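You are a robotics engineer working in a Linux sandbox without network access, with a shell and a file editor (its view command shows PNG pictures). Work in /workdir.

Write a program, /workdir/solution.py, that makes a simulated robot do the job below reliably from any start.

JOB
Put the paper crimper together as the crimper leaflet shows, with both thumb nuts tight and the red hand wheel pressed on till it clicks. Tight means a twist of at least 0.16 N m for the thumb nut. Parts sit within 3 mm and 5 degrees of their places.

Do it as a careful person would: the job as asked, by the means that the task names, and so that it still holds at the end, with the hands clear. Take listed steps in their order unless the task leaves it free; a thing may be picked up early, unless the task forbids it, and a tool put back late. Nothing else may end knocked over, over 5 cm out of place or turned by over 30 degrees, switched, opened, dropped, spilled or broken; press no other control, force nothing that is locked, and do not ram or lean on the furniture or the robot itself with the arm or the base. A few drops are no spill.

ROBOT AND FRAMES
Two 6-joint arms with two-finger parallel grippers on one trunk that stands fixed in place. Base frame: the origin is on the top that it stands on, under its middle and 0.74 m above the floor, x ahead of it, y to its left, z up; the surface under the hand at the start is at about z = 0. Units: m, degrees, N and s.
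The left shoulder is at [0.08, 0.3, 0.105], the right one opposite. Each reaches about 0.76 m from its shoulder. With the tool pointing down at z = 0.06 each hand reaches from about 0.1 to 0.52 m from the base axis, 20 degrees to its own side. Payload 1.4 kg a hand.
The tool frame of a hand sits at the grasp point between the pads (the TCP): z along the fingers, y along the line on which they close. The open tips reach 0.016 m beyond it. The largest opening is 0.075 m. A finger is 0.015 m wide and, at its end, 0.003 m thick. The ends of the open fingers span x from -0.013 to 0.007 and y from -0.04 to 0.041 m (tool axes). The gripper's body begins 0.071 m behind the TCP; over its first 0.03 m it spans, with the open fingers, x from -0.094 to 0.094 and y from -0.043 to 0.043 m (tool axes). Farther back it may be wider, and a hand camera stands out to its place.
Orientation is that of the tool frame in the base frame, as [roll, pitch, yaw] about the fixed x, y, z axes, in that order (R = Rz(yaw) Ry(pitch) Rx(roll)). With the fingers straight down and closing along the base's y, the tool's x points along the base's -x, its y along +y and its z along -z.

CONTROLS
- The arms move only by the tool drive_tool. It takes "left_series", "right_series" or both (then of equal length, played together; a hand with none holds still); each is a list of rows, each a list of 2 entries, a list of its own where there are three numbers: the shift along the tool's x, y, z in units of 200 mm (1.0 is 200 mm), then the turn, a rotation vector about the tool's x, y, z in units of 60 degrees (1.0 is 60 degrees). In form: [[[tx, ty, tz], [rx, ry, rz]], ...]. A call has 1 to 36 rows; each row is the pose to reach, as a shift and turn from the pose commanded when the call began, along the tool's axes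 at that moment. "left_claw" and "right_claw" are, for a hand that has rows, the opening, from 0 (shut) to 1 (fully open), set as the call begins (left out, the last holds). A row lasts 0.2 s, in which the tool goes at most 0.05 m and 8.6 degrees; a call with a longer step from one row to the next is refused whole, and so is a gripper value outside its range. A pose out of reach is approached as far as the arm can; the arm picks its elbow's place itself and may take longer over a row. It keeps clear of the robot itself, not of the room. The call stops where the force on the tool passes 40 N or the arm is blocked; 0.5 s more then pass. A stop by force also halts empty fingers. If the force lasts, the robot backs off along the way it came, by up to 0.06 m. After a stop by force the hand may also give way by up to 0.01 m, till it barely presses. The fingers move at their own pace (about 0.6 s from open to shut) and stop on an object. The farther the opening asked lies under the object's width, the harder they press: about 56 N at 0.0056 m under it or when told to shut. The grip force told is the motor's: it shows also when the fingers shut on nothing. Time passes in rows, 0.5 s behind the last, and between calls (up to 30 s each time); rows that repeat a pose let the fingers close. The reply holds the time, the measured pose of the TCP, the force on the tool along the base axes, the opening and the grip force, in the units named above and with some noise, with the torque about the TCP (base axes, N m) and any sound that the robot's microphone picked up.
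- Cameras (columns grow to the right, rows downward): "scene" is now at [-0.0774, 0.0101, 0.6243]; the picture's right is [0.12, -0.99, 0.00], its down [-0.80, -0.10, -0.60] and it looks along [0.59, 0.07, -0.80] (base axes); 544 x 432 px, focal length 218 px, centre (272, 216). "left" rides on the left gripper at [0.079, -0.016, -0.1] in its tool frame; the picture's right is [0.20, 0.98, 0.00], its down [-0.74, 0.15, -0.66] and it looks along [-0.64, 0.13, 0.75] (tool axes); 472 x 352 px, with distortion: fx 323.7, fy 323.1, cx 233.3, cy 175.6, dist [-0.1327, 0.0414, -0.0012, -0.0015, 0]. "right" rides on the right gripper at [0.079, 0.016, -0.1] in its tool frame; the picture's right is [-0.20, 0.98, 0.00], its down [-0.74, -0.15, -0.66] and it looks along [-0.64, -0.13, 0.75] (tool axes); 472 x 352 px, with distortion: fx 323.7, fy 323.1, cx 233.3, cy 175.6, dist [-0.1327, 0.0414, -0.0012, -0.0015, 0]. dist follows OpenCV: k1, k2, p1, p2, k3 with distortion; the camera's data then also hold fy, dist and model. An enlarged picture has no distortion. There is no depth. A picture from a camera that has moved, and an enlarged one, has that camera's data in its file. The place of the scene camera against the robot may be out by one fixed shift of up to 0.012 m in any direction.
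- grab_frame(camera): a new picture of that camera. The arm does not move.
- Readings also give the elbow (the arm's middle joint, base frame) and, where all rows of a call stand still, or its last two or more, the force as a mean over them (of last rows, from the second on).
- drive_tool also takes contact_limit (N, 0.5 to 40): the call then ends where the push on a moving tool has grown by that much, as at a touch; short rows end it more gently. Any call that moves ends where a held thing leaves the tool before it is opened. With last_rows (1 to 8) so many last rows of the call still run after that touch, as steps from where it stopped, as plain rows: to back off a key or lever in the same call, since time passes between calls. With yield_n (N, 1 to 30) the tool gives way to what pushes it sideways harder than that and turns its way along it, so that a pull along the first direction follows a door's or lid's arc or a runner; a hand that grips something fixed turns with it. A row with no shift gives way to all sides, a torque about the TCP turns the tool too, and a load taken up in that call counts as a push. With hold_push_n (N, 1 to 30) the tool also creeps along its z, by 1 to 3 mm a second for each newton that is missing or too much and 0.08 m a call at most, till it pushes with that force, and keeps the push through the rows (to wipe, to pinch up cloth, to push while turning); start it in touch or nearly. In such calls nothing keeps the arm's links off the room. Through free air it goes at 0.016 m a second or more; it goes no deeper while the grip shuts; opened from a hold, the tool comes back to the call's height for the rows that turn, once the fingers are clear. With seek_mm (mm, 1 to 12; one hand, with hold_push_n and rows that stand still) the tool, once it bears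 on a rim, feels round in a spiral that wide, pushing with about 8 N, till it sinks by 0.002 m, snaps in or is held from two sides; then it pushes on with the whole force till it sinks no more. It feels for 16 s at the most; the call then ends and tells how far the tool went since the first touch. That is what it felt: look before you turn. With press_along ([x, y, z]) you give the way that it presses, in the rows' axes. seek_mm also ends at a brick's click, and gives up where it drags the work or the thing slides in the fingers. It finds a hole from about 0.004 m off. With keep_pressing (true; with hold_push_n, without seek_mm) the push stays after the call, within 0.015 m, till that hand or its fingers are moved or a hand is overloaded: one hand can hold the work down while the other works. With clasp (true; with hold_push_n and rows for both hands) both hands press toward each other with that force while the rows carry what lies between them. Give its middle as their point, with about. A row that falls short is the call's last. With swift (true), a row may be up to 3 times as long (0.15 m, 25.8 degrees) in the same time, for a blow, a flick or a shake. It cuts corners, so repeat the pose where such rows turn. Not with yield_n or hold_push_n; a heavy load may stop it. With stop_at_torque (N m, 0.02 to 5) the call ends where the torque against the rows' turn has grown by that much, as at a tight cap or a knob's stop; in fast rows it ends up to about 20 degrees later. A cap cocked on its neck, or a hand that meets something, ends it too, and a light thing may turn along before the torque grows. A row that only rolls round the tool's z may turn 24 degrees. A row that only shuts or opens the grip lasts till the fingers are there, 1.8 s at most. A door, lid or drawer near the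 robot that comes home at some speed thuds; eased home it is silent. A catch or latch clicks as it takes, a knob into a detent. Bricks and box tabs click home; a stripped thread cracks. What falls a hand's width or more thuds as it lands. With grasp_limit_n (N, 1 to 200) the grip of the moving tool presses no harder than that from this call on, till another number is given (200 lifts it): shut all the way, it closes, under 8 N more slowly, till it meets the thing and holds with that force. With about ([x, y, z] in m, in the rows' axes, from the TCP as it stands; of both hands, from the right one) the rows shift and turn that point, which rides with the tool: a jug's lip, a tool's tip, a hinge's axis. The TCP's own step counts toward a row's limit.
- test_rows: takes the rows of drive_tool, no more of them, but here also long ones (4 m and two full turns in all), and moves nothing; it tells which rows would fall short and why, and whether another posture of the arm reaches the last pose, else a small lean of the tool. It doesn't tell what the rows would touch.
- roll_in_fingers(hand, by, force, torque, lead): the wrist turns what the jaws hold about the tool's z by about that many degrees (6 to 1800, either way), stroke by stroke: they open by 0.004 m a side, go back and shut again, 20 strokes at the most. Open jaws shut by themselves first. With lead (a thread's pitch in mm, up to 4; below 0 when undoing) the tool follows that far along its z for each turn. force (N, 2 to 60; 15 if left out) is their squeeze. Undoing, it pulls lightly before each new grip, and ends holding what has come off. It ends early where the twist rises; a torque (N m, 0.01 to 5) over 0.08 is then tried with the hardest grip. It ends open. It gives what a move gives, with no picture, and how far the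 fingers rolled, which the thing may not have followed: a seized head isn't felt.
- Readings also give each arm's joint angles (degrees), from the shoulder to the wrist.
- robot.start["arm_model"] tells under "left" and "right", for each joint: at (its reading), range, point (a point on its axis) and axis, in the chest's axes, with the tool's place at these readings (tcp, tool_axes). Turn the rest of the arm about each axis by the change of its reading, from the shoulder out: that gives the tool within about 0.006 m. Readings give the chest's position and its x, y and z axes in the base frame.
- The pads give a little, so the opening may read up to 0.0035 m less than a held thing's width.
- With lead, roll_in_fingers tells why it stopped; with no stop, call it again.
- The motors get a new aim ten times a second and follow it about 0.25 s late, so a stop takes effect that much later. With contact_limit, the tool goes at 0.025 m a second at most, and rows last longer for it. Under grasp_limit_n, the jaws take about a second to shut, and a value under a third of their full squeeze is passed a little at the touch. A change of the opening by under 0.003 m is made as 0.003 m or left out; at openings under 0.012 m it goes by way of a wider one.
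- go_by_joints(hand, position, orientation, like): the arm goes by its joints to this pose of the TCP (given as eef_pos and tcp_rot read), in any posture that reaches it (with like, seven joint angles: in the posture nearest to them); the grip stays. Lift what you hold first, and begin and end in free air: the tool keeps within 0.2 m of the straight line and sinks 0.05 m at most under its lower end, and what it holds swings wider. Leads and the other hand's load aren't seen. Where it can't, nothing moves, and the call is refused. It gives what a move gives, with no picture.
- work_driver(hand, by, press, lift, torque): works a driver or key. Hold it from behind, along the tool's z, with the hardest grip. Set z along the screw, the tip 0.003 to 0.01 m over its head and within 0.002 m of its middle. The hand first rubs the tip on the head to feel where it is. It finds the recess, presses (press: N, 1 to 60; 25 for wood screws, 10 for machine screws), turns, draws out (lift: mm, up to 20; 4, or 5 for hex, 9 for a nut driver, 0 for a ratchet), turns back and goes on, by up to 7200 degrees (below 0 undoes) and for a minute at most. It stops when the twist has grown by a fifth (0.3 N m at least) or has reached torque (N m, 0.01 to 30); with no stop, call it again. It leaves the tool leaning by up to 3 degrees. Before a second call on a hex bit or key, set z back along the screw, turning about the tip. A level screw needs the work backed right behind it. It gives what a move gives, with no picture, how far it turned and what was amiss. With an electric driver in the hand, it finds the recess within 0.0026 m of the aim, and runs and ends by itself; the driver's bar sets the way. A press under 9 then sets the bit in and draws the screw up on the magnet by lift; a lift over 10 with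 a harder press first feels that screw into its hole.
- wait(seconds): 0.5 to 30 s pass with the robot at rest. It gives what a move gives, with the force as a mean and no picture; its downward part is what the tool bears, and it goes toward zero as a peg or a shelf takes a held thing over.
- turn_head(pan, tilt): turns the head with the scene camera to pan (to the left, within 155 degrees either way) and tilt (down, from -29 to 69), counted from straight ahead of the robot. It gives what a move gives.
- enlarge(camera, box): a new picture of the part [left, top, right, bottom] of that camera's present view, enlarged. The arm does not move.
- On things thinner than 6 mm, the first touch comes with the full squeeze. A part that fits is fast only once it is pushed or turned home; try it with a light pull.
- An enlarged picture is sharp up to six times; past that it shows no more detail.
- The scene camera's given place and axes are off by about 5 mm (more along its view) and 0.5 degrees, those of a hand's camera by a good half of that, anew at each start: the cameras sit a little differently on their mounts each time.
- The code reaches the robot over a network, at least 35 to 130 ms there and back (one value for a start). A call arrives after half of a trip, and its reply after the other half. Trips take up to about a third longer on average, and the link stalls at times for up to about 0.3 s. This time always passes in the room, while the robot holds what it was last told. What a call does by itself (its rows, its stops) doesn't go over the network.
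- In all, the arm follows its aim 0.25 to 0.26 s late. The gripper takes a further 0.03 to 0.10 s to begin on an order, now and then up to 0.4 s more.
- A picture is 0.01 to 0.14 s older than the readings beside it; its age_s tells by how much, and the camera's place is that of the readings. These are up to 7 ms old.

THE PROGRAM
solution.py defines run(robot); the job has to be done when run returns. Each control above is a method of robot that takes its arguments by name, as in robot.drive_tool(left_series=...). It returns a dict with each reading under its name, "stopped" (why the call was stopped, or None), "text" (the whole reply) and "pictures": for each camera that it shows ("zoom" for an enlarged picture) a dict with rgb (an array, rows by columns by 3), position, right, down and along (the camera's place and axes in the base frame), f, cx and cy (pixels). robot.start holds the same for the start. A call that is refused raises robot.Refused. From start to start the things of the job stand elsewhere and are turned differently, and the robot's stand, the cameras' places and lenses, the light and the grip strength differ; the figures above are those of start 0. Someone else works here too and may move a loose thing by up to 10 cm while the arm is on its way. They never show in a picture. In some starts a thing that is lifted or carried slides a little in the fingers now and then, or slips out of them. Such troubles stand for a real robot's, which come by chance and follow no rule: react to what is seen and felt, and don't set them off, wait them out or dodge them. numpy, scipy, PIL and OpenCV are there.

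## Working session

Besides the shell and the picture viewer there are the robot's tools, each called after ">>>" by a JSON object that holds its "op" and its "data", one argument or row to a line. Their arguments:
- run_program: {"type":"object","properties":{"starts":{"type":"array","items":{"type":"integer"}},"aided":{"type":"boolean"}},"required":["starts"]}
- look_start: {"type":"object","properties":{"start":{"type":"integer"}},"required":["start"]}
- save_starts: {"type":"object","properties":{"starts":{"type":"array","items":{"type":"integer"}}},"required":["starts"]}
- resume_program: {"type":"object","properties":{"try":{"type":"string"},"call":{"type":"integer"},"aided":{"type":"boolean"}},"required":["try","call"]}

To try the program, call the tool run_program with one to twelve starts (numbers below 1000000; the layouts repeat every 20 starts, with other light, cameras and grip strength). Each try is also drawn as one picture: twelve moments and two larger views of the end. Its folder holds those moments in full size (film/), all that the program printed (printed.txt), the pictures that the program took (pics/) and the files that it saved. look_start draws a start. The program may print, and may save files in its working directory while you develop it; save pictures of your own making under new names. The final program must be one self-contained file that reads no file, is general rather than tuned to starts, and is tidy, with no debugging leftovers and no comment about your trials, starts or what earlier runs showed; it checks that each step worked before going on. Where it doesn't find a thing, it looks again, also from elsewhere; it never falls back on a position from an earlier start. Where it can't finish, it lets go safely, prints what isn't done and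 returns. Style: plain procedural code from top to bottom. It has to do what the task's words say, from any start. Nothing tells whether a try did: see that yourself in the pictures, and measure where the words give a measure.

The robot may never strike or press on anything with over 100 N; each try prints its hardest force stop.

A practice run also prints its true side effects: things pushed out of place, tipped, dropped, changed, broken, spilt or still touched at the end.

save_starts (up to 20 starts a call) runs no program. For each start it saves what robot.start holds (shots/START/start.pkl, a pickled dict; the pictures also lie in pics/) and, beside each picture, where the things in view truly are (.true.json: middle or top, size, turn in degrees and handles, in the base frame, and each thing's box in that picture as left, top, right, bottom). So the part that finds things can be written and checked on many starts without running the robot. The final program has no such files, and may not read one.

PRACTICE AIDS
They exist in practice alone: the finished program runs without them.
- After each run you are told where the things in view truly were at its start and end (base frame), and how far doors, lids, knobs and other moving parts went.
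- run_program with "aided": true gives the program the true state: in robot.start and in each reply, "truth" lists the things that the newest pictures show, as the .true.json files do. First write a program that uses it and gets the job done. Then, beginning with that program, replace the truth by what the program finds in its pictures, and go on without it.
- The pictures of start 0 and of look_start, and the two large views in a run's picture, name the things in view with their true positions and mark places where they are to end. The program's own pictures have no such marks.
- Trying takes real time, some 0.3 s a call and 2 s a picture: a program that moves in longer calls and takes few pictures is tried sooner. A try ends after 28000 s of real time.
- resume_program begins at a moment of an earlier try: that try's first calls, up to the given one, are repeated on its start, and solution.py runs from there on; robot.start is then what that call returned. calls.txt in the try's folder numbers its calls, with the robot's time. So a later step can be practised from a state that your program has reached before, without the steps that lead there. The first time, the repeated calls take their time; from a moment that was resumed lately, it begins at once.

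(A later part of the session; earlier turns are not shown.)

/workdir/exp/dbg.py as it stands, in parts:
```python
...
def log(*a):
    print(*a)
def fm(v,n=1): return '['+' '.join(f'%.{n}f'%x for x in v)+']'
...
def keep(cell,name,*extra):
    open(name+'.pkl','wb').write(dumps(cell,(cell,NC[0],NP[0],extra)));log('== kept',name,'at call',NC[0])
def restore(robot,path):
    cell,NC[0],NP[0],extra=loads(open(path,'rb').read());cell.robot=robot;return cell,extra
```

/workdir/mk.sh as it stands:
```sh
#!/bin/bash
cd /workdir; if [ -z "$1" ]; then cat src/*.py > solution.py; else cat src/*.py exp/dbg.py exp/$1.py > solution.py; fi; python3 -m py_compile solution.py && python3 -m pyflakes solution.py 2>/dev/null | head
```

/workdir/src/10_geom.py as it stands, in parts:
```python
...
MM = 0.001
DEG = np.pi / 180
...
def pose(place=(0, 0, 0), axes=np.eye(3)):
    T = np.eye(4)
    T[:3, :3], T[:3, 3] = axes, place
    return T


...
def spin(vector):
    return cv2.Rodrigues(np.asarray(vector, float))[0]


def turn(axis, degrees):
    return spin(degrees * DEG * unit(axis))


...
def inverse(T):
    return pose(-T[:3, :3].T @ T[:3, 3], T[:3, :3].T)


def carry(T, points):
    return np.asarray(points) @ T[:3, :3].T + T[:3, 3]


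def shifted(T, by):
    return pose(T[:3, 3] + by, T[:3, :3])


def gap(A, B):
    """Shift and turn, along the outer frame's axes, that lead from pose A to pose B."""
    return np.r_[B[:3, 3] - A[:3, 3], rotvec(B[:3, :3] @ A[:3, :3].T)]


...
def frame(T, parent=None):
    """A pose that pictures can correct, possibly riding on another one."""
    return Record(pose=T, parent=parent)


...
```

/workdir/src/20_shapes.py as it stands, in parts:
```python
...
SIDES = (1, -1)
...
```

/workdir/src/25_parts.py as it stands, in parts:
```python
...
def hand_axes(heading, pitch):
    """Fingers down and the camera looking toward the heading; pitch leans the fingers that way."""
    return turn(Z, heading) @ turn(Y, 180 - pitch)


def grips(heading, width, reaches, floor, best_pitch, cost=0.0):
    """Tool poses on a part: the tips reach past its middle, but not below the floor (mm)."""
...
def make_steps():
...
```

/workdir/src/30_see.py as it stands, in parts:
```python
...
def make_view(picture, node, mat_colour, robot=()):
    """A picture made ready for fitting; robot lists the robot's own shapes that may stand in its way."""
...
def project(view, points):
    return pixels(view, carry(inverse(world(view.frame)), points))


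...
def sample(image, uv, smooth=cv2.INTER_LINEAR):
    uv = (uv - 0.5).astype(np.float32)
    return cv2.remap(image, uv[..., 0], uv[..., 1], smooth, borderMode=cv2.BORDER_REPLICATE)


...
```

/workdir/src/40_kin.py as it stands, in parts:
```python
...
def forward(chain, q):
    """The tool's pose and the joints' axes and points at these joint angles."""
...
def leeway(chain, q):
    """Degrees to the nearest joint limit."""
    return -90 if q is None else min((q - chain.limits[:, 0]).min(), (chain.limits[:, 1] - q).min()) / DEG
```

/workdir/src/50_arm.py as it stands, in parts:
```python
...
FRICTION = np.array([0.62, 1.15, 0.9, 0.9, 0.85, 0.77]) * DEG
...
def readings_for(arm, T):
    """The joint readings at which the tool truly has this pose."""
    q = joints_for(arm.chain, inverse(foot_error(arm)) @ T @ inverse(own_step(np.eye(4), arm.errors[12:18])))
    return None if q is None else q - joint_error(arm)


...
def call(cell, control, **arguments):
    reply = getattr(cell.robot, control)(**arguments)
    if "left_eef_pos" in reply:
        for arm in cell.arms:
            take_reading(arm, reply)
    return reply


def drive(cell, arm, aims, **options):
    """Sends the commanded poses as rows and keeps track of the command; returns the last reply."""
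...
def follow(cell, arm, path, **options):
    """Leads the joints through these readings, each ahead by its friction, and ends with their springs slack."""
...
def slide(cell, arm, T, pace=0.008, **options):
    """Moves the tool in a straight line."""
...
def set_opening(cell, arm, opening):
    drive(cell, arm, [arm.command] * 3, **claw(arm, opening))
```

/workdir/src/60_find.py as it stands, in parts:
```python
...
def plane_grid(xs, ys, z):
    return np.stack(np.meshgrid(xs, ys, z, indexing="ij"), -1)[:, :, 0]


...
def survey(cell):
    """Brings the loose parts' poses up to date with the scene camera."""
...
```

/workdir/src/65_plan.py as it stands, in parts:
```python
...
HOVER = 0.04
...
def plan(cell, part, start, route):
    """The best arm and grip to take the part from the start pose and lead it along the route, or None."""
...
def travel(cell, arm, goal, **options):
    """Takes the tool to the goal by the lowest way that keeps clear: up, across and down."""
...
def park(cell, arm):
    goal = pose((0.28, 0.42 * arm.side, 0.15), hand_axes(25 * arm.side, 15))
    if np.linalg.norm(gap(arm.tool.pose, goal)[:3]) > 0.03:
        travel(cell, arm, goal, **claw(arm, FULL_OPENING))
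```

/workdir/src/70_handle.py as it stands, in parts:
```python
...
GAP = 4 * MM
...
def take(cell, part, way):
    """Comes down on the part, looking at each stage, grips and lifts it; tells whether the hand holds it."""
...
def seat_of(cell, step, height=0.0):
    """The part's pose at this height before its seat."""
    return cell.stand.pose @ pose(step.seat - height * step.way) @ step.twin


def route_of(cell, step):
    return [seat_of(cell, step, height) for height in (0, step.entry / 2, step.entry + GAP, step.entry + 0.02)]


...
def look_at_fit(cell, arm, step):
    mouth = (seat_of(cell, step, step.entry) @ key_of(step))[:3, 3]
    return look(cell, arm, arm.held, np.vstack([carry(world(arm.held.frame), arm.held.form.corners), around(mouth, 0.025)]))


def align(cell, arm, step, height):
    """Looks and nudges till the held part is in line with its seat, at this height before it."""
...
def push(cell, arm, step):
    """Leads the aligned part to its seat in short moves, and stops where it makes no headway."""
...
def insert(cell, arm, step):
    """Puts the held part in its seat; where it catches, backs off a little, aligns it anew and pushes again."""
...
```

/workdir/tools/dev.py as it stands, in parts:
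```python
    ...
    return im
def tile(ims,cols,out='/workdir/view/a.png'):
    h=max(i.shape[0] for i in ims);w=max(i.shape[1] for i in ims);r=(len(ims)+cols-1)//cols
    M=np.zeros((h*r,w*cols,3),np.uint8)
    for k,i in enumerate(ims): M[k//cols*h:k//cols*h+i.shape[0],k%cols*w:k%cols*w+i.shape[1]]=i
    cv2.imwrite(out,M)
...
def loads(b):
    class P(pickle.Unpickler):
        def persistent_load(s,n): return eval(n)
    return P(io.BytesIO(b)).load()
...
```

```bash
cd /workdir && cat > exp/e11.py <<'E'
def tr(r,c):
    o=[0,0,0,0,0]
    for t in r.get('truth',{}).get('things',[]) if isinstance(r.get('truth'),dict) else r.get('truth',[]):
        if t['name']=='thumb nut' and np.linalg.norm(np.array(t['centre'])-c)<.03: o[:2]=t['centre'][2]*1e3,t['yaw']
        if t['name']=='crimper stand': o[2:]=*np.array(t['centre'][:2])*1e3,t['yaw']
    return o
def run(robot):
    cell,(part,step)=restore(robot,'/workdir/runs/014_start18/n1.pkl');arm=cell.arms[1];c=seat_of(cell,step)[:3,3]
    d=c-arm.chain.points[0];rad=np.arctan2(d[1],d[0])/DEG
    G=grips(0,26,(4,),-4,12)[11].pose;z=.121
    H=lambda a,z: pose(np.r_[c[:2],z],turn(Z,rad+a))@G
    arm.held=None;a0=45;t=[121,0,0,0,-90]
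    for k in range(18):
        keep(cell,'m%d'%k,part,step,z)
        set_opening(cell,arm,.036);arm.touching=False
        follow(cell,arm,[readings_for(arm,H(a,z)) for a in np.linspace(a0,45,int(abs(45-a0)/7.5)+2)[1:]])
        e0=gap(arm.tool.pose,H(45,z));a0=-45
        set_opening(cell,arm,0);arm.touching=True
        for seg in ([np.arange(40,-46,-5)] if t[0]>117.5 else np.arange(42,-46,-3).reshape(-1,3)):
            path=[readings_for(arm,H(a,z-.0003)) for a in seg]
            r=follow(cell,arm,path) if len(seg)>3 else drive(cell,arm,[forward(arm.chain,q+np.sign(q-arm.q)*FRICTION)[0] for q in path+path[-1:]*2])
            e=gap(arm.tool.pose,H(seg[-1],z));t=tr(r,c)
            log(k,seg[-1],'short',fm(e*U),'F',fm(r['left_ft_force'],0),'M',fm(r['left_wrist_torque'],2),'w %.1f'%(arm.opening*1e3),fm(t,0))
            if abs(t[4]+90)>6 or abs(e[5])>20*DEG: return
        z=max(z-.00033,.117)
E
./mk.sh e11
```

```text
(no output)
```

>>> {"op": "resume_program", "data": {
  "try": "014_start18",
  "call": 400,
  "aided": true
}}

```text
start 18: the program ran to its end; ended at 817 s after 117 calls; force stops 0; side effects: pc nut0 is still touched; picture: runs/019_start18/film.png
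truly, at the start (base frame, m): driving roller middle [0.265, 0.24, 0.024], turned 12.0 degrees; idler roller middle [0.327, 0.246, 0.024], turned -4.0 degrees; pressure block middle [0.269, -0.096, 0.024], turned -90.0 degrees; pressure block middle [0.269, -0.162, 0.024], turned -90.0 degrees; bridge plate middle [0.363, -0.136, 0.023], turned -90.0 degrees; thumb nut middle [0.442, -0.015, 0.017], turned 46.0 degrees; thumb nut middle [0.382, -0.013, 0.017], turned -51.0 degrees; hand wheel middle [0.404, 0.236, 0.03], turned -180.0 degrees; crimper stand middle [0.305, 0.05, 0.064], turned -90.0 degrees; crimper project board middle [0.337, 0.05, 0.014], turned -90.0 degrees; crimper leaflet middle [0.577, 0.05, 0.133], turned -90.0 degrees; red twine spool middle [0.677, -0.48, 0.04], turned 90.0 degrees; green twine spool middle [0.637, -0.56, 0.04], turned 90.0 degrees; purple scrapbook album middle [0.617, 0.625, 0.048], turned -95.0 degrees; grey scrapbook album middle [0.617, 0.625, 0.016], turned -87.0 degrees
truly, at the end (base frame, m): driving roller middle [0.306, 0.041, 0.046], turned -180.0 degrees; idler roller middle [0.305, 0.05, 0.073], turned 0.0 degrees; pressure block middle [0.306, 0.106, 0.091], turned -90.0 degrees; bridge plate middle [0.306, 0.05, 0.107], turned -90.0 degrees; thumb nut middle [0.322, 0.105, 0.117], turned 50.0 degrees; hand wheel middle [0.404, 0.236, 0.03], turned -180.0 degrees; crimper stand middle [0.305, 0.05, 0.064], turned -90.0 degrees; crimper project board middle [0.337, 0.05, 0.014], turned -90.0 degrees; crimper leaflet middle [0.577, 0.05, 0.133], turned -90.0 degrees; green twine spool middle [0.637, -0.56, 0.04], turned 90.0 degrees; red twine spool middle [0.677, -0.48, 0.04], turned 90.0 degrees
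.0 0.3 -0.2 -3.8] F [-1 -2 7] M [0.12 -0.05 0.73] w 24.1 [117 66 305 50 -90]
15 -18 short [-0.1 0.7 -0.2 0.3 0.0 -3.8] F [-5 3 0] M [0.02 -0.13 0.79] w 24.3 [117 60 305 50 -90]
15 -27 short [0.2 0.3 -0.3 0.1 -0.3 -2.7] F [-6 3 0] M [0.03 -0.18 0.52] w 24.5 [117 59 305 50 -90]
15 -36 short [-0.2 0.7 -0.1 0.3 -0.1 -1.7] F [-8 2 0] M [0.02 -0.13 0.37] w 24.1 [117 59 305 50 -90]
15 -45 short [0.1 1.4 0.1 0.3 -0.2 -3.6] F [-6 3 0] M [0.02 -0.15 0.73] w 23.9 [117 59 305 50 -90]
== kept m16 at call 491
16 36 short [0.2 0.2 0.2 0.3 -0.0 -3.3] F [4 -6 4] M [0.17 0.08 0.65] w 24.5 [117 58 305 50 -90]
16 27 short [-1.7 0.3 0.2 0.3 0.3 -2.1] F [4 -5 2] M [0.16 0.03 0.37] w 24.3 [117 58 305 50 -90]
16 18 short [-1.2 0.6 0.0 0.3 0.5 -2.7] F [5 -4 5] M [0.13 0.12 0.49] w 23.9 [117 58 305 50 -90]
16 9 short [-2.1 1.7 0.7 0.5 0.2 -4.1] F [-1 -1 5] M [0.17 -0.04 0.78] w 24.3 [117 57 305 50 -90]
16 0 short [-0.6 1.4 0.2 0.4 -0.1 -2.7] F [5 -5 3] M [0.12 -0.06 0.57] w 24.5 [117 56 305 50 -90]
16 -9 short [-0.4 0.4 0.4 0.2 0.0 -1.7] F [7 -6 4] M [0.30 -0.06 0.36] w 24.1 [117 56 305 50 -90]
16 -18 short [-1.0 1.3 0.8 0.7 -0.2 -4.1] F [-7 2 -0] M [0.02 -0.21 0.74] w 23.9 [117 56 305 50 -90]
16 -27 short [-0.2 0.7 0.8 0.3 -0.1 -3.6] F [-5 5 0] M [0.01 -0.14 0.65] w 24.5 [117 55 305 50 -90]
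16 -36 short [0.2 0.2 0.9 -0.2 -0.2 -1.7] F [-3 4 0] M [0.08 -0.10 0.45] w 24.3 [117 55 305 50 -90]
16 -45 short [-0.2 1.1 1.3 0.1 -0.4 -2.6] F [-8 2 0] M [0.06 -0.22 0.55] w 23.9 [117 54 305 50 -90]
== kept m17 at call 504
17 36 short [-1.4 0.4 0.6 0.4 0.5 -7.1] F [-3 -1 -0] M [0.23 -0.06 0.74] w 24.1 [117 54 305 50 -90]
17 27 short [-2.3 0.4 -0.0 0.5 1.3 -6.3] F [6 -3 2] M [0.16 0.03 0.64] w 24.5 [117 53 305 50 -90]
17 18 short [-3.0 1.2 0.6 0.4 1.1 -5.1] F [-3 1 -1] M [-0.01 0.03 0.39] w 24.3 [117 53 305 50 -90]
17 9 short [-1.9 1.2 0.4 0.5 0.5 -6.3] F [-2 -2 1] M [0.22 -0.06 0.60] w 23.9 [117 53 305 50 -90]
17 0 short [-1.4 1.5 0.4 0.4 0.3 -7.3] F [0 -2 1] M [0.06 -0.02 0.73] w 24.3 [117 52 305 50 -90]
17 -9 short [-1.0 1.6 0.4 0.3 0.3 -5.9] F [-0 -1 1] M [0.03 -0.06 0.51] w 24.5 [117 52 305 50 -90]
17 -18 short [-1.2 1.5 0.5 0.4 0.4 -5.1] F [-3 1 0] M [0.00 -0.11 0.36] w 23.9 [117 52 305 50 -90]
17 -27 short [-1.2 2.0 0.5 0.8 0.4 -7.6] F [-3 -1 -1] M [0.06 -0.07 0.78] w 24.1 [117 51 305 50 -90]
17 -36 short [-1.1 3.0 0.8 1.3 0.5 -6.6] F [-7 1 1] M [-0.03 -0.03 0.60] w 24.5 [117 51 305 50 -90]
17 -45 short [-0.3 1.2 0.8 1.0 0.5 -4.9] F [-6 2 1] M [0.02 0.03 0.36] w 24.3 [117 50 305 50 -90]
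```

```bash
cd /workdir && cat runs/019_start18/printed.txt | cut -c1-200 | head -80
```

```text
== kept m0 at call 400
0 -45 short [0.9 -0.1 -2.1 -0.1 0.5 0.1] F [1 0 2] M [0.03 0.04 0.04] w 23.9 [120 -66 305 50 -90]
== kept m1 at call 404
1 -45 short [0.7 1.5 1.7 -0.1 0.1 -0.2] F [2 -2 0] M [0.01 0.13 0.05] w 23.9 [120 -156 305 50 -90]
== kept m2 at call 408
2 -45 short [1.1 1.1 0.8 0.0 0.1 -0.2] F [-1 2 0] M [0.01 0.21 0.03] w 24.1 [120 113 305 50 -90]
== kept m3 at call 412
3 -45 short [0.4 1.2 -0.0 0.1 0.3 -0.1] F [-2 -0 -0] M [0.06 0.11 0.04] w 23.9 [120 23 305 50 -90]
== kept m4 at call 416
4 -45 short [0.8 1.1 -0.3 0.0 0.1 -0.0] F [-1 2 -1] M [0.06 0.03 0.02] w 23.9 [119 -68 305 50 -90]
== kept m5 at call 420
5 -45 short [0.9 0.7 0.9 -0.2 0.0 -0.4] F [-1 1 1] M [0.02 -0.14 0.04] w 24.1 [119 -159 305 50 -90]
== kept m6 at call 424
6 -45 short [0.8 1.5 0.9 0.0 0.2 0.3] F [-1 1 -1] M [0.02 0.10 -0.01] w 23.9 [119 111 305 50 -90]
== kept m7 at call 428
7 -45 short [0.6 0.2 0.3 -0.4 0.0 -0.3] F [2 -2 -0] M [0.13 0.23 0.01] w 24.1 [119 23 305 50 -90]
== kept m8 at call 432
8 -45 short [0.5 0.9 -0.1 -0.2 0.2 0.2] F [2 -2 0] M [0.20 0.16 -0.04] w 23.9 [118 -67 305 50 -90]
== kept m9 at call 436
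9 -45 short [0.4 1.7 0.1 0.0 0.2 0.2] F [1 -1 0] M [0.01 -0.01 0.01] w 23.9 [118 -157 305 50 -90]
== kept m10 at call 440
10 -45 short [0.7 1.1 0.4 0.0 0.2 0.1] F [-3 2 1] M [-0.01 -0.28 0.01] w 23.9 [118 113 305 50 -90]
== kept m11 at call 444
11 -45 short [0.7 2.0 -0.0 -0.1 -0.0 -0.1] F [2 -1 -1] M [0.01 0.11 -0.01] w 23.9 [118 22 305 50 -90]
== kept m12 at call 448
12 -45 short [0.8 1.1 0.7 -0.1 0.2 -0.6] F [-4 2 1] M [0.06 0.24 0.12] w 23.9 [117 -67 305 50 -90]
== kept m13 at call 452
13 36 short [0.3 0.0 -0.4 0.1 0.0 -0.4] F [7 -4 4] M [-0.06 0.19 0.13] w 24.1 [117 -76 305 50 -90]
13 27 short [0.5 -0.2 -0.4 0.2 0.1 -0.4] F [6 -4 4] M [-0.08 0.06 0.11] w 24.1 [117 -85 305 50 -90]
13 18 short [0.4 -0.4 -0.4 0.0 -0.1 -0.4] F [5 -5 5] M [0.01 0.06 0.15] w 24.1 [117 -94 305 50 -90]
13 9 short [0.2 -0.4 -0.5 -0.0 -0.1 -0.4] F [5 -4 5] M [0.08 -0.01 0.11] w 24.1 [117 -103 305 50 -90]
13 0 short [0.2 -0.5 -0.5 0.0 -0.1 -0.4] F [4 -4 2] M [0.12 0.09 0.13] w 24.1 [117 -112 305 50 -90]
13 -9 short [0.6 -0.4 0.2 -0.2 -0.1 -0.2] F [0 2 5] M [-0.22 0.21 0.13] w 24.1 [117 -121 305 50 -90]
13 -18 short [0.5 -0.5 0.3 0.1 -0.1 -0.2] F [-7 4 -0] M [-0.01 0.00 0.12] w 24.1 [117 -130 305 50 -90]
13 -27 short [0.4 -0.5 0.3 0.0 0.1 -0.6] F [-5 6 -0] M [-0.22 0.07 0.14] w 24.1 [117 -139 305 50 -90]
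13 -36 short [0.3 -0.7 0.3 -0.1 -0.0 -0.2] F [-8 3 0] M [0.04 -0.08 0.11] w 24.1 [117 -148 305 50 -90]
13 -45 short [0.2 -0.8 0.4 -0.2 -0.2 -0.2] F [-5 1 1] M [0.11 -0.14 0.14] w 24.1 [117 -157 305 50 -90]
== kept m14 at call 465
14 36 short [-1.0 0.2 0.8 0.2 0.3 -0.3] F [7 -4 4] M [-0.20 0.16 0.12] w 23.9 [117 -166 305 50 -90]
14 27 short [-1.1 0.1 0.9 0.1 -0.1 -0.2] F [4 -4 3] M [-0.17 -0.07 0.14] w 23.9 [117 -175 305 50 -90]
14 18 short [-1.0 0.4 0.6 0.0 -0.0 -0.3] F [6 -4 5] M [0.01 0.04 0.08] w 23.9 [117 176 305 50 -90]
14 9 short [-1.0 0.8 0.7 0.1 0.0 -0.3] F [6 -6 4] M [0.20 0.13 0.11] w 23.9 [117 167 305 50 -90]
14 0 short [-0.8 0.5 0.9 0.0 -0.1 -0.1] F [5 -7 3] M [0.34 0.15 0.10] w 23.9 [117 158 305 50 -90]
14 -9 short [-0.7 0.6 1.0 0.1 -0.1 -0.2] F [4 -5 2] M [0.12 -0.14 0.12] w 23.9 [117 149 305 50 -90]
14 -18 short [-0.7 0.9 1.4 0.1 -0.1 -0.1] F [-9 2 1] M [0.05 -0.18 0.16] w 23.9 [117 139 305 50 -90]
14 -27 short [-0.4 0.8 1.5 0.3 -0.0 -0.5] F [-6 1 -0] M [0.10 -0.08 0.11] w 23.9 [117 131 305 50 -90]
14 -36 short [-0.2 0.8 1.6 0.4 0.0 -0.6] F [-6 2 0] M [0.14 0.21 0.13] w 23.9 [117 122 305 50 -90]
14 -45 short [0.2 0.9 1.6 0.3 0.0 -0.7] F [-4 4 -1] M [-0.06 0.25 0.18] w 23.9 [117 113 305 50 -90]
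== kept m15 at call 478
15 36 short [0.2 0.4 -0.8 0.0 0.4 -0.9] F [6 -2 4] M [-0.24 0.06 0.21] w 23.9 [117 105 305 50 -90]
15 27 short [0.1 0.2 -0.7 -0.0 0.2 -1.2] F [4 -6 4] M [0.42 -0.06 0.28] w 23.9 [117 96 305 50 -90]
15 18 short [0.0 0.1 -0.8 0.2 0.1 -1.8] F [4 -6 5] M [0.41 0.02 0.39] w 23.9 [117 88 305 50 -90]
15 9 short [-0.1 0.0 -1.0 0.2 -0.0 -2.7] F [3 -6 4] M [0.23 -0.04 0.53] w 23.9 [117 80 305 50 -90]
15 0 short [0.1 0.4 -1.0 0.1 0.1 -3.1] F [4 -4 4] M [0.09 -0.10 0.62] w 23.9 [117 73 305 50 -90]
15 -9 short [-0.0 0.3 0.0 0.3 -0.2 -3.8] F [-1 -2 7] M [0.12 -0.05 0.73] w 24.1 [117 66 305 50 -90]
15 -18 short [-0.1 0.7 -0.2 0.3 0.0 -3.8] F [-5 3 0] M [0.02 -0.13 0.79] w 24.3 [117 60 305 50 -90]
15 -27 short [0.2 0.3 -0.3 0.1 -0.3 -2.7] F [-6 3 0] M [0.03 -0.18 0.52] w 24.5 [117 59 305 50 -90]
15 -36 short [-0.2 0.7 -0.1 0.3 -0.1 -1.7] F [-8 2 0] M [0.02 -0.13 0.37] w 24.1 [117 59 305 50 -90]
15 -45 short [0.1 1.4 0.1 0.3 -0.2 -3.6] F [-6 3 0] M [0.02 -0.15 0.73] w 23.9 [117 59 305 50 -90]
== kept m16 at call 491
16 36 short [0.2 0.2 0.2 0.3 -0.0 -3.3] F [4 -6 4] M [0.17 0.08 0.65] w 24.5 [117 58 305 50 -90]
16 27 short [-1.7 0.3 0.2 0.3 0.3 -2.1] F [4 -5 2] M [0.16 0.03 0.37] w 24.3 [117 58 305 50 -90]
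16 18 short [-1.2 0.6 0.0 0.3 0.5 -2.7] F [5 -4 5] M [0.13 0.12 0.49] w 23.9 [117 58 305 50 -90]
16 9 short [-2.1 1.7 0.7 0.5 0.2 -4.1] F [-1 -1 5] M [0.17 -0.04 0.78] w 24.3 [117 57 305 50 -90]
16 0 short [-0.6 1.4 0.2 0.4 -0.1 -2.7] F [5 -5 3] M [0.12 -0.06 0.57] w 24.5 [117 56 305 50 -90]
16 -9 short [-0.4 0.4 0.4 0.2 0.0 -1.7] F [7 -6 4] M [0.30 -0.06 0.36] w 24.1 [117 56 305 50 -90]
16 -18 short [-1.0 1.3 0.8 0.7 -0.2 -4.1] F [-7 2 -0] M [0.02 -0.21 0.74] w 23.9 [117 56 305 50 -90]
16 -27 short [-0.2 0.7 0.8 0.3 -0.1 -3.6] F [-5 5 0] M [0.01 -0.14 0.65] w 24.5 [117 55 305 50 -90]
16 -36 short [0.2 0.2 0.9 -0.2 -0.2 -1.7] F [-3 4 0] M [0.08 -0.10 0.45] w 24.3 [117 55 305 50 -90]
16 -45 short [-0.2 1.1 1.3 0.1 -0.4 -2.6] F [-8 2 0] M [0.06 -0.22 0.55] w 23.9 [117 54 305 50 -90]
== kept m17 at call 504
17 36 short [-1.4 0.4 0.6 0.4 0.5 -7.1] F [-3 -1 -0] M [0.23 -0.06 0.74] w 24.1 [117 54 305 50 -90]
17 27 short [-2.3 0.4 -0.0 0.5 1.3 -6.3] F [6 -3 2] M [0.16 0.03 0.64] w 24.5 [117 53 305 50 -90]
17 18 short [-3.0 1.2 0.6 0.4 1.1 -5.1] F [-3 1 -1] M [-0.01 0.03 0.39] w 24.3 [117 53 305 50 -90]
17 9 short [-1.9 1.2 0.4 0.5 0.5 -6.3] F [-2 -2 1] M [0.22 -0.06 0.60] w 23.9 [117 53 305 50 -90]
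17 0 short [-1.4 1.5 0.4 0.4 0.3 -7.3] F [0 -2 1] M [0.06 -0.02 0.73] w 24.3 [117 52 305 50 -90]
17 -9 short [-1.0 1.6 0.4 0.3 0.3 -5.9] F [-0 -1 1] M [0.03 -0.06 0.51] w 24.5 [117 52 305 50 -90]
17 -18 short [-1.2 1.5 0.5 0.4 0.4 -5.1] F [-3 1 0] M [0.00 -0.11 0.36] w 23.9 [117 52 305 50 -90]
17 -27 short [-1.2 2.0 0.5 0.8 0.4 -7.6] F [-3 -1 -1] M [0.06 -0.07 0.78] w 24.1 [117 51 305 50 -90]
17 -36 short [-1.1 3.0 0.8 1.3 0.5 -6.6] F [-7 1 1] M [-0.03 -0.03 0.60] w 24.5 [117 51 305 50 -90]
```

```bash
cd /workdir
cat > /tmp/l.py <<'E'
import sys;sys.path.insert(0,'/workdir/tools')
from dev import *
cell,_,_,_=loads(open('/workdir/runs/013_start18/s5.pkl','rb').read())
print([ (a.name,(a.chain.limits/DEG).round().tolist()) for a in cell.arms][:1])
hs=np.arange(-180,181,20)
print('heading            ',' '.join('%4d'%h for h in hs))
for x0,y0 in((.305,.05),(.305,-.1),(.255,0)):
  for s in SIDES:
    for arm in cell.arms:
      for p in(10,20):
        c=np.array([x0+.017*s,y0+.055*s,.1247]);G=grips(0,26,(4,),-4,12)[8+p//5].pose
        print('%.2f %5.2f %2d %s %2d'%(x0,y0,s,arm.name[0],p),' '.join('%4d'%leeway(arm.chain,readings_for(arm,pose(c,turn(Z,h))@G)) for h in hs))
E
python3 /tmp/l.py
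```

```text
[('left', [[-148.0, 173.0], [-88.0, 118.0], [2.0, 175.0], [-88.0, 88.0], [2.0, 178.0], [-118.0, 118.0]])]
heading             -180 -160 -140 -120 -100  -80  -60  -40  -20    0   20   40   60   80  100  120  140  160  180
0.30  0.05  1 l 10  -22   -2    4    7   11   14   15   16   16   14   12    9    5    1  -19  -39  -60  -43  -22
0.30  0.05  1 l 20  -27   -8    0    7   15   22   26   29   28   24   18   11    2   -4  -24  -42  -60  -45  -27
0.30  0.05  1 r 10  -90  -90  -90  -90  -90  -90  -90  -90  -90  -90  -90  -90  -90  -90  -90  -90  -90  -90  -90
0.30  0.05  1 r 20  -90  -90  -90  -90  -90  -90  -90  -90  -90  -90    4   11   13    9    0  -90  -90  -90  -90
0.30  0.05 -1 l 10   -6   -1    2    5    8   11   12   11   10    8    5    1   -1  -15  -35  -56  -47  -26   -6
0.30  0.05 -1 l 20  -15   -7    1   10   18   24   26   26   23   17    8    0   -9  -20  -39  -57  -48  -30  -15
0.30  0.05 -1 r 10   -9  -30  -50  -52  -32  -11    0    3    7   10   13   14   14   13   11    8    4    1   -9
0.30  0.05 -1 r 20  -15  -34  -52  -53  -35  -16   -6    1   10   18   24   28   28   25   20   12    3   -5  -15
0.30 -0.10  1 l 10  -14  -11   -8   -4   -1    0    1    1    0   -2   -5   -8  -12  -15  -35  -56  -47  -27  -14
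0.30 -0.10  1 l 20  -90  -90   -9    2   11   18   21   21   17   10    0  -11  -90  -90  -90  -90  -90  -90  -90
0.30 -0.10  1 r 10  -18  -38  -59  -44  -24   -3    2    6    9   12   14   15   15   13   11    7    4    0  -18
0.30 -0.10  1 r 20  -22  -41  -59  -46  -28  -10   -2    6   14   21   26   29   28   24   18    9    1   -7  -22
0.30 -0.10 -1 l 10  -90  -90  -90  -90  -90  -90  -90  -90  -90  -90  -90  -90  -90  -90  -90  -90  -90  -90  -90
0.30 -0.10 -1 l 20  -90  -90  -90  -90  -90  -90  -90  -90  -90  -90  -90  -90  -90  -90  -90  -90  -90  -90  -90
0.30 -0.10 -1 r 10  -29  -50  -53  -32  -11    5    9   12   15   18   19   19   18   16   13   10    6   -8  -29
0.30 -0.10 -1 r 20  -34  -52  -54  -36  -17    0    6   14   20   26   29   29   27   22   16    8    1  -15  -34
0.26  0.00  1 l 10  -10    3    6   10   13   15   16   16   15   13   10    7    3  -10  -31  -51  -51  -31  -10
0.26  0.00  1 l 20  -15   -3    4   12   19   25   28   28   26   21   14    6   -1  -16  -35  -53  -52  -34  -15
0.26  0.00  1 r 10   -6  -23  -44  -59  -39  -18   -6   -3    0    3    6    8    8    7    6    3    0   -3   -6
0.26  0.00  1 r 20  -19  -29  -90  -90  -90  -28  -18   -8    2   11   19   24   25   23   19   11    1   -9  -19
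0.26  0.00 -1 l 10   -4   -1    2    5    8    9   10    9    7    4    1   -2   -5  -25  -46  -57  -37  -16   -4
0.26  0.00 -1 l 20  -14   -5    4   13   20   24   25   23   19   11    2   -7  -16  -29  -48  -57  -39  -22  -14
0.26  0.00 -1 r 10   -7  -28  -49  -54  -33  -13    4    8   11   15   17   18   19   18   16   13    9    6   -7
0.26  0.00 -1 r 20  -14  -33  -51  -55  -37  -18   -1    5   13   20   26   29   30   28   23   16    8    1  -14
```

```bash
cd /workdir && cat > exp/e12.py <<'E'
def tr(r):
    o=''
    for t in r.get('truth',{}).get('things',[]) if isinstance(r.get('truth'),dict) else r.get('truth',[]):
        if t['name'] in('hand wheel','crimper stand','driving roller'): o+=' %s %s %.0f'%(t['name'][-5:],fm(np.array(t['centre'])*1e3,0),t['yaw'])
    return o
def run(robot):
    cell,(part,step,z)=restore(robot,'/workdir/runs/019_start18/m16.pkl');cell.arms.reverse();arm=cell.arms[0]
    part.frame.parent=cell.stand;part.frame.pose=pose(step.seat);part.placed=True
    set_opening(cell,arm,.04);slide(cell,arm,shifted(arm.tool.pose,Z*.03));arm.touching=False;park(cell,arm);survey(cell)
    step=make_steps()[7];part=[p for p in cell.parts if p.name==step.name][0]
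    way=plan(cell,part,part.frame.pose,route_of(cell,step));arm=way.arm;print(arm.name,way.cost,fm(gap(np.eye(4),part.frame.pose@way.take.twin@way.grip.pose)*U),way.take.opening)
    if not take(cell,part,way): return
    step.twin=way.put.twin
    travel(cell,arm,seat_of(cell,step,step.entry+GAP+.012)@inverse(part.frame.pose))
    align(cell,arm,step,step.entry+GAP);print(tr(call(cell,'wait',seconds=.5)))
    keep(cell,'w0',part,step)
    push(cell,arm,step);look_at_fit(cell,arm,step);print(tr(LAST[0]))
    keep(cell,'w1',part,step)
    for f in(5,10,15,20,25):
        r=drive(cell,arm,[arm.command]*8,hold_push_n=f,press_along=list(arm.reading[:3,:3].T@Y));print(f,fm(r['right_ft_force']),fm(arm.tool.pose[:3,3]*1e3),tr(r),r['text'].split('\n')[-3:]);arm.command=arm.reading
E
./mk.sh e12
```

```text
(no output)
```

>>> {"op": "resume_program", "data": {
  "try": "019_start18",
  "call": 491,
  "aided": true
}}

```text
start 18: the program ran to its end; ended at 781 s after 5 calls; force stops 0; side effects: none; picture: runs/020_start18/film.png
truly, at the start (base frame, m): driving roller middle [0.265, 0.24, 0.024], turned 12.0 degrees; idler roller middle [0.327, 0.246, 0.024], turned -4.0 degrees; pressure block middle [0.269, -0.096, 0.024], turned -90.0 degrees; pressure block middle [0.269, -0.162, 0.024], turned -90.0 degrees; bridge plate middle [0.363, -0.136, 0.023], turned -90.0 degrees; thumb nut middle [0.442, -0.015, 0.017], turned 46.0 degrees; thumb nut middle [0.382, -0.013, 0.017], turned -51.0 degrees; hand wheel middle [0.404, 0.236, 0.03], turned -180.0 degrees; crimper stand middle [0.305, 0.05, 0.064], turned -90.0 degrees; crimper project board middle [0.337, 0.05, 0.014], turned -90.0 degrees; crimper leaflet middle [0.577, 0.05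, 0.133], turned -90.0 degrees; red twine spool middle [0.677, -0.48, 0.04], turned 90.0 degrees; green twine spool middle [0.637, -0.56, 0.04], turned 90.0 degrees; purple scrapbook album middle [0.617, 0.625, 0.048], turned -95.0 degrees; grey scrapbook album middle [0.617, 0.625, 0.016], turned -87.0 degrees
truly, at the end (base frame, m): driving roller middle [0.306, 0.041, 0.046], turned -180.0 degrees; idler roller middle [0.305, 0.049, 0.073], turned 0.0 degrees; pressure block middle [0.305, 0.106, 0.091], turned -90.0 degrees; pressure block middle [0.306, -0.005, 0.091], turned -90.0 degrees; bridge plate middle [0.306, 0.05, 0.107], turned -89.0 degrees; thumb nut middle [0.322, 0.105, 0.117], turned 59.0 degrees; thumb nut middle [0.382, -0.013, 0.017], turned -51.0 degrees; hand wheel middle [0.404, 0.236, 0.03], turned -180.0 degrees; crimper stand middle [0.305, 0.05, 0.064], turned -90.0 degrees; green twine spool middle [0.637, -0.56, 0.04], turned 90.0 degrees; crimper project board middle [0.337, 0.05, 0.014], turned -90.0 degrees; purple scrapbook album middle [0.617, 0.625, 0.048], turned -95.0 degrees; grey scrapbook album middle [0.617, 0.625, 0.016], turned -87.0 degrees; red twine spool middle [0.677, -0.48, 0.04], turned 90.0 degrees
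   s [0.0 0.0 30.0] short [0.5 0.1 -1.1 0.2 0.3 0.1] F [-3 2 -3] w 40.1
right 4.021929666294907 [397.1 229.4 35.8 -97.9 97.5 45.4] 0.055
```

```bash
cd /workdir && cat runs/020_start18/printed.txt | cut -c1-230 | head -80
```

```text
   s [0.0 0.0 30.0] short [0.5 0.1 -1.1 0.2 0.3 0.1] F [-3 2 -3] w 40.1
right 4.021929666294907 [397.1 229.4 35.8 -97.9 97.5 45.4] 0.055
```

```bash
cd /workdir && cat > /tmp/l.py <<'E'
import sys;sys.path.insert(0,'/workdir/tools')
from dev import *
cell,_,_,(part,step,z)=loads(open('/workdir/runs/019_start18/m16.pkl','rb').read());cell.arms.reverse();arm=cell.arms[0]
part.frame.parent=cell.stand;part.frame.pose=pose(step.seat);part.placed=True
arm.tool.pose=pose((.28,.42,.15),hand_axes(25,15));arm.q=readings_for(arm,arm.tool.pose)
step=make_steps()[7];part=[p for p in cell.parts if p.name==step.name][0]
t=time.time();way=plan(cell,part,part.frame.pose,route_of(cell,step));arm=way.arm;print(time.time()-t)
print(fm(gap(np.eye(4),part.frame.pose)*U))
goal=shifted(part.frame.pose@way.take.twin@way.grip.pose,HOVER*Z);print(goal,readings_for(arm,goal)/DEG)
_w=way_clearance
def way_clearance(*a):
    o=list(_w(*a));print(fm(np.array(o)*1e3,0));return o
follow=lambda *a,**k:{'stopped':None}
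print(travel(cell,arm,goal))
E
python3 /tmp/l.py
```

```text
2.6937928199768066
[397.0 235.5 29.2 -0.2 0.0 0.2]
[[ 0.   -1.   -0.    0.4 ]
 [-0.65 -0.    0.76  0.23]
 [-0.76  0.   -0.65  0.08]
 [ 0.    0.    0.    1.  ]] [ 51.39  61.25  33.22  41.47  60.29 -27.63]
False
```

```bash
cd /workdir && sed -i 's/^follow=lambda/import dev;dev.way_clearance=way_clearance;dev.follow=lambda/' /tmp/l.py && python3 /tmp/l.py
```

```text
2.692582607269287
[397.0 235.5 29.2 -0.2 0.0 0.2]
[[ 0.   -1.   -0.    0.4 ]
 [-0.65 -0.    0.76  0.23]
 [-0.76  0.   -0.65  0.08]
 [ 0.    0.    0.    1.  ]] [ 51.39  61.25  33.22  41.47  60.29 -27.63]
[137 20]
[137 137 137 138 138 138 139 139 140 140 141 141 142 142 143 143 143 143 143 143 143 102 94 86 79 52 40 31 20 14 7 -0 -6 -11 -15 -18 -20 -21 -22 -21 -20 -18 -16 -12 -9 -5 -1 4 9 14 19 24 29 31 23 19 15 16 17 18 19 20 20]
[137 137 137 138 138 138 139 139 140 141 141 142 142 143 143 144 144 145 145 145 145 102 94 87 80 52 41 32 20 15 7 1 -5 -10 -14 -17 -19 -20 -21 -20 -19 -17 -14 -11 -8 -3 1 6 11 16 21 26 30 33 27 21 17 18 19 19 20 21 21 20]
[137 137 138 138 139 139 140 141 142 143 144 145 146 147 148 149 150 151 151 152 110 100 92 85 77 48 37 28 20 12 5 -1 -6 -11 -14 -17 -18 -18 -18 -17 -15 -12 -8 -5 -0 4 9 14 20 25 31 36 41 45 48 45 43 41 39 38 37 37 21 20]
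[137 137 138 138 139 139 140 141 142 143 144 145 146 147 148 149 150 151 151 152 110 100 92 85 77 48 37 28 20 12 5 -1 -6 -11 -14 -17 -18 -18 -18 -17 -15 -12 -8 -5 -0 4 9 14 20 25 31 36 41 45 48 45 43 41 39 38 37 37 21 20]
[138 153 153 153 153 154 154 155 155 156 157 157 158 159 160 160 161 162 162 163 163 163 163 108 100 93 85 56 46 37 28 20 12 6 -0 -5 -9 -12 -14 -15 -16 -15 -14 -12 -9 -6 -2 2 7 12 17 22 27 32 37 42 46 47 45 43 41 39 38 37 37 21 20]
[138 153 168 183 183 183 183 183 183 184 184 184 185 185 185 185 186 186 186 186 186 186 185 185 184 118 110 102 94 65 54 45 32 27 19 12 6 1 -3 -7 -9 -11 -11 -11 -10 -8 -6 -3 1 5 9 14 18 23 28 33 38 42 47 47 45 42 41 39 38 37 37 21 20]
[148 163 178 193 208 223 223 223 223 223 222 222 222 222 221 221 220 220 219 218 217 216 215 214 212 210 209 206 123 115 107 99 67 57 47 38 30 22 16 10 4 0 -3 -6 -7 -8 -8 -7 -5 -3 0 3 7 11 15 19 24 29 33 37 42 46 47 44 42 40 39 38 37 37 20]
False
```

```bash
cd /workdir && ls runs/020_start18 runs/020_start18/pics runs/020_start18/film | head -60; cat runs/020_start18/calls.txt | tail -6 | cut -c1-200
```

```text
runs/020_start18:
calls.txt
film
film.png
pics
printed.txt
solution.py

runs/020_start18/film:
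00_548s.png
01_578s.png
02_578s.png
03_612s.png
04_648s.png
05_648s.png
06_683s.png
07_683s.png
08_720s.png
09_758s.png
10_758s.png
11_781s.png

runs/020_start18/pics:
549_zoom.json
549_zoom.png
550_zoom.json
550_zoom.png
491 770.9 s drive_tool
492 772.3 s drive_tool
493 774.5 s drive_tool
494 780.5 s drive_tool
495 780.6 s enlarge
496 780.7 s enlarge
```

```bash
cd /workdir && cat > /tmp/v.py <<'E'
import sys;sys.path.insert(0,'/workdir/tools')
from dev import *
cell,_,_,(part,step,z)=loads(open('/workdir/runs/019_start18/m16.pkl','rb').read())
p=json.load(open('/workdir/runs/020_start18/pics/549_zoom.json'));p['rgb']=cv2.imread('/workdir/runs/020_start18/pics/549_zoom.png')[:,:,::-1]
v=make_view(p,cell.eye,cell.mat_colour);v.rgb=p['rgb'].astype(np.float32)
g=plane_grid(np.arange(170,-130,-.5),np.arange(300,-300,-.5),10)*MM
im=sample(v.rgb,project(v,carry(cell.board.pose,g)),cv2.INTER_CUBIC)[:,:,::-1].clip(0,255).astype(np.uint8).copy()
for x in range(-100,170,50): cv2.putText(im,str(x),(0,int((170-x)*2)),0,.4,(0,0,255));cv2.line(im,(0,int((170-x)*2)),(30,int((170-x)*2)),(0,0,255))
for y in range(-250,300,50): cv2.putText(im,str(y),(int((300-y)*2),595),0,.4,(0,0,255));cv2.line(im,(int((300-y)*2),570),(int((300-y)*2),599),(0,0,255))
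cv2.imwrite('/workdir/view/a.png',im)
E
python3 /tmp/v.py
```

```text
(no output)
```

View /workdir/view/a.png

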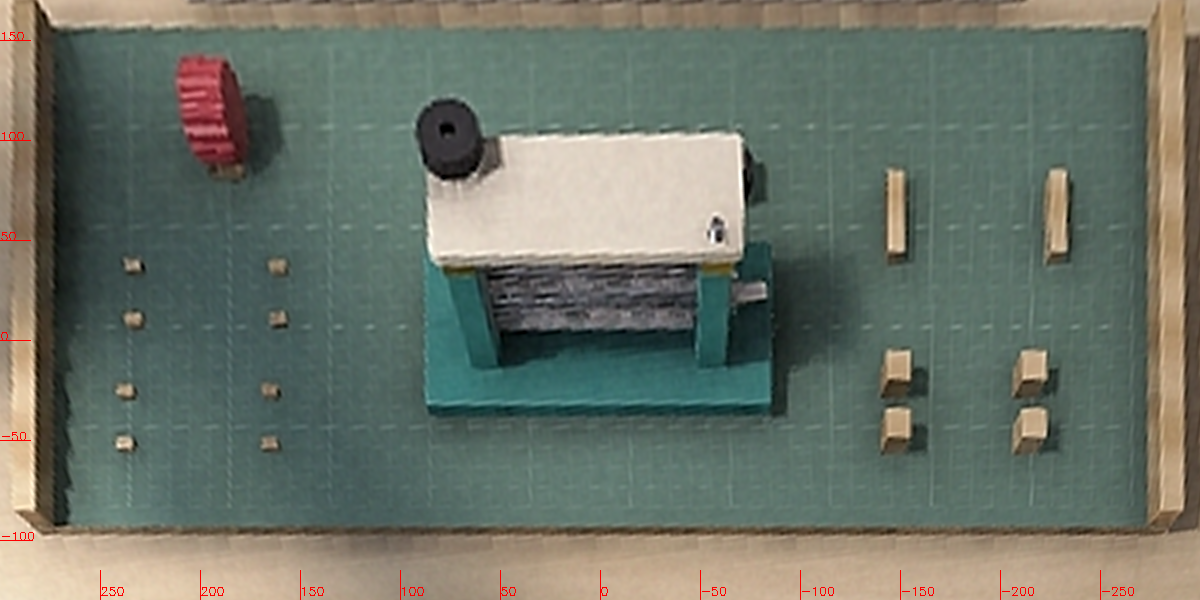

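```bash
cd /workdir && cut -c1-220 runs/014_start18/printed.txt | grep -v '^   n\|tw' | head -30
```

```text
left -37.37708954428214
 L46 c307 thumb ok sup 1.00/108 1.00/108 0.98/96 0.95/34 dT [-0.6 -2.4 -0.1 -0.1 -0.1 -0.2] dP [-0.7 0.8 1.0 0.1 -0.2 -0.0] at [135.8 -63.3 17.9 0.3 0.1 -0.1]
   s [-0.6 1.5 -17.6] short [1.2 -0.7 4.3 -0.4 -0.6 -0.2] F [9 -7 2] w 42.0
 L47 c311 thumb ok sup 1.00/108 0.98/108 0.99/64 0.87/37 dT [1.1 -0.4 -0.5 -0.0 -0.2 -0.0] dP [-0.3 -0.2 0.1 0.0 0.4 -0.0] at [135.7 -63.3 18.0 0.3 0.5 -0.0]
   s [-0.1 -0.4 -9.1] short [1.2 -1.5 0.9 -0.3 -0.1 0.0] F [-1 1 -2] w 42.0
 L48 c315 thumb ok sup 1.00/108 0.97/108 1.00/42 0.98/30 dT [0.0 -0.6 0.1 -0.0 -0.0 -0.0] dP [0.2 0.2 -0.3 -0.1 -0.2 -0.1] at [136.0 -63.2 17.7 0.2 0.3 -0.1]
   s [0.0 0.0 40.0] short [0.2 0.7 -7.8 0.6 0.7 0.0] F [-11 9 -6] w 24.1
 L49 c321 thumb ok sup 1.00/78 1.00/73 1.00/21 0.86/157 dT [-0.7 1.0 0.7 -0.0 -0.1 0.3] dP [0.5 -0.1 0.0 0.1 0.1 -0.0] at [15.9 56.4 145.2 -0.1 -0.1 7.2]
   s [0.5 -1.5 -14.5] short [-1.0 -0.1 -1.4 0.2 0.1 -0.1] F [-0 -0 0] w 24.1
 L50 c327 thumb ok sup 1.00/77 1.00/75 1.00/20 0.90/127 dT [-1.3 -0.5 1.0 -0.3 0.2 -0.0] dP [0.0 -0.0 -0.0 -0.1 0.1 -0.0] at [16.1 54.6 130.8 -0.2 0.7 6.7]
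 L51 c330 thumb ok sup 1.00/78 1.00/76 1.00/20 0.90/127 dT [-0.9 -0.2 1.3 -0.2 0.1 -0.0] dP [-0.0 0.0 0.0 0.0 -0.0 0.0] at [16.1 54.6 131.0 -0.2 0.7 6.7]
 L52 c333 thumb ok sup 1.00/78 1.00/75 1.00/20 0.90/127 dT [-0.9 -0.2 1.3 -0.2 0.1 -0.1] dP [0.0 0.0 -0.0 -0.0 0.0 -0.0] at [16.1 54.6 131.0 -0.2 0.7 6.7]
 L53 c336 thumb ok sup 1.00/77 1.00/75 1.00/20 0.90/125 dT [-0.8 -0.2 1.2 -0.2 0.1 -0.1] dP [0.1 0.0 -0.0 0.0 0.0 -0.0] at [16.1 54.5 131.0 -0.2 0.7 6.7]
 L54 c339 thumb ok sup 1.00/78 1.00/75 1.00/20 0.90/127 dT [-0.7 -0.2 1.2 -0.1 0.1 -0.1] dP [-0.1 -0.0 0.0 -0.0 0.0 -0.0] at [16.0 54.5 131.1 -0.2 0.7 6.7]
 L55 c344 thumb ok sup 1.00/77 1.00/75 1.00/19 0.90/123 dT [-0.9 0.0 1.2 -0.1 0.2 -0.1] dP [0.0 0.0 -0.0 -0.0 -0.0 -0.0] at [16.1 54.9 129.7 0.1 0.9 6.0]
 L56 c347 thumb ok sup 1.00/78 1.00/75 1.00/19 0.90/123 dT [-0.8 -0.2 1.2 -0.1 0.1 -0.1] dP [-0.0 -0.0 0.0 -0.0 -0.1 0.0] at [16.0 54.9 129.7 0.1 0.8 6.0]
   s [0.4 -0.2 -8.9] short [-0.1 -0.8 -8.4 0.5 0.8 0.4] F [-0 -1 5] w 24.1
 L57 c355 thumb ok sup 0.96/78 0.99/82 1.00/18 0.91/120 dT [-2.0 -0.8 1.2 -0.0 -0.1 -0.3] dP [-0.4 0.0 -0.2 0.1 1.4 -0.0] at [14.9 54.8 124.0 -0.6 0.4 6.8]
== kept n0 at call 355
 L58 c359 thumb ok sup 0.99/75 0.97/81 0.72/29 0.91/310 dT [0.8 1.0 -0.2 -0.1 0.2 0.0] dP [1.3 0.1 -0.9 -0.0 -0.8 -0.0] at [17.2 55.0 122.3 -0.8 0.3 -83.4]
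 L59 c374 thumb ok sup 0.84/74 0.84/81 0.70/30 0.92/320 dT [1.0 1.1 0.5 -0.1 0.2 0.2] dP [1.8 0.5 -1.2 -0.2 -2.1 0.0] at [18.5 49.6 117.8 -1.4 -2.1 -82.9]
 L60 c397 thumb ok sup 0.95/61 0.81/81 0.87/39 0.92/352 dT [0.1 0.4 0.2 -0.2 0.2 -0.0] dP [2.1 0.3 -2.4 -0.0 -2.3 -0.0] at [19.5 46.1 113.5 -2.6 -3.8 -81.1]
== kept n1 at call 400
time_s: 549.1
left_eef_pos: [0.326, 0.1045, 0.1316]
left_tcp_rot: [179.1, 15.7, -168.5]
left_ft_force: [2.5, -2.0, 0.6]
left_mean force: [2.09, -1.84, 0.4]
left_wrist_torque: [0.07, 0.0, 0.03]
left_grip_width: 0.0239
```

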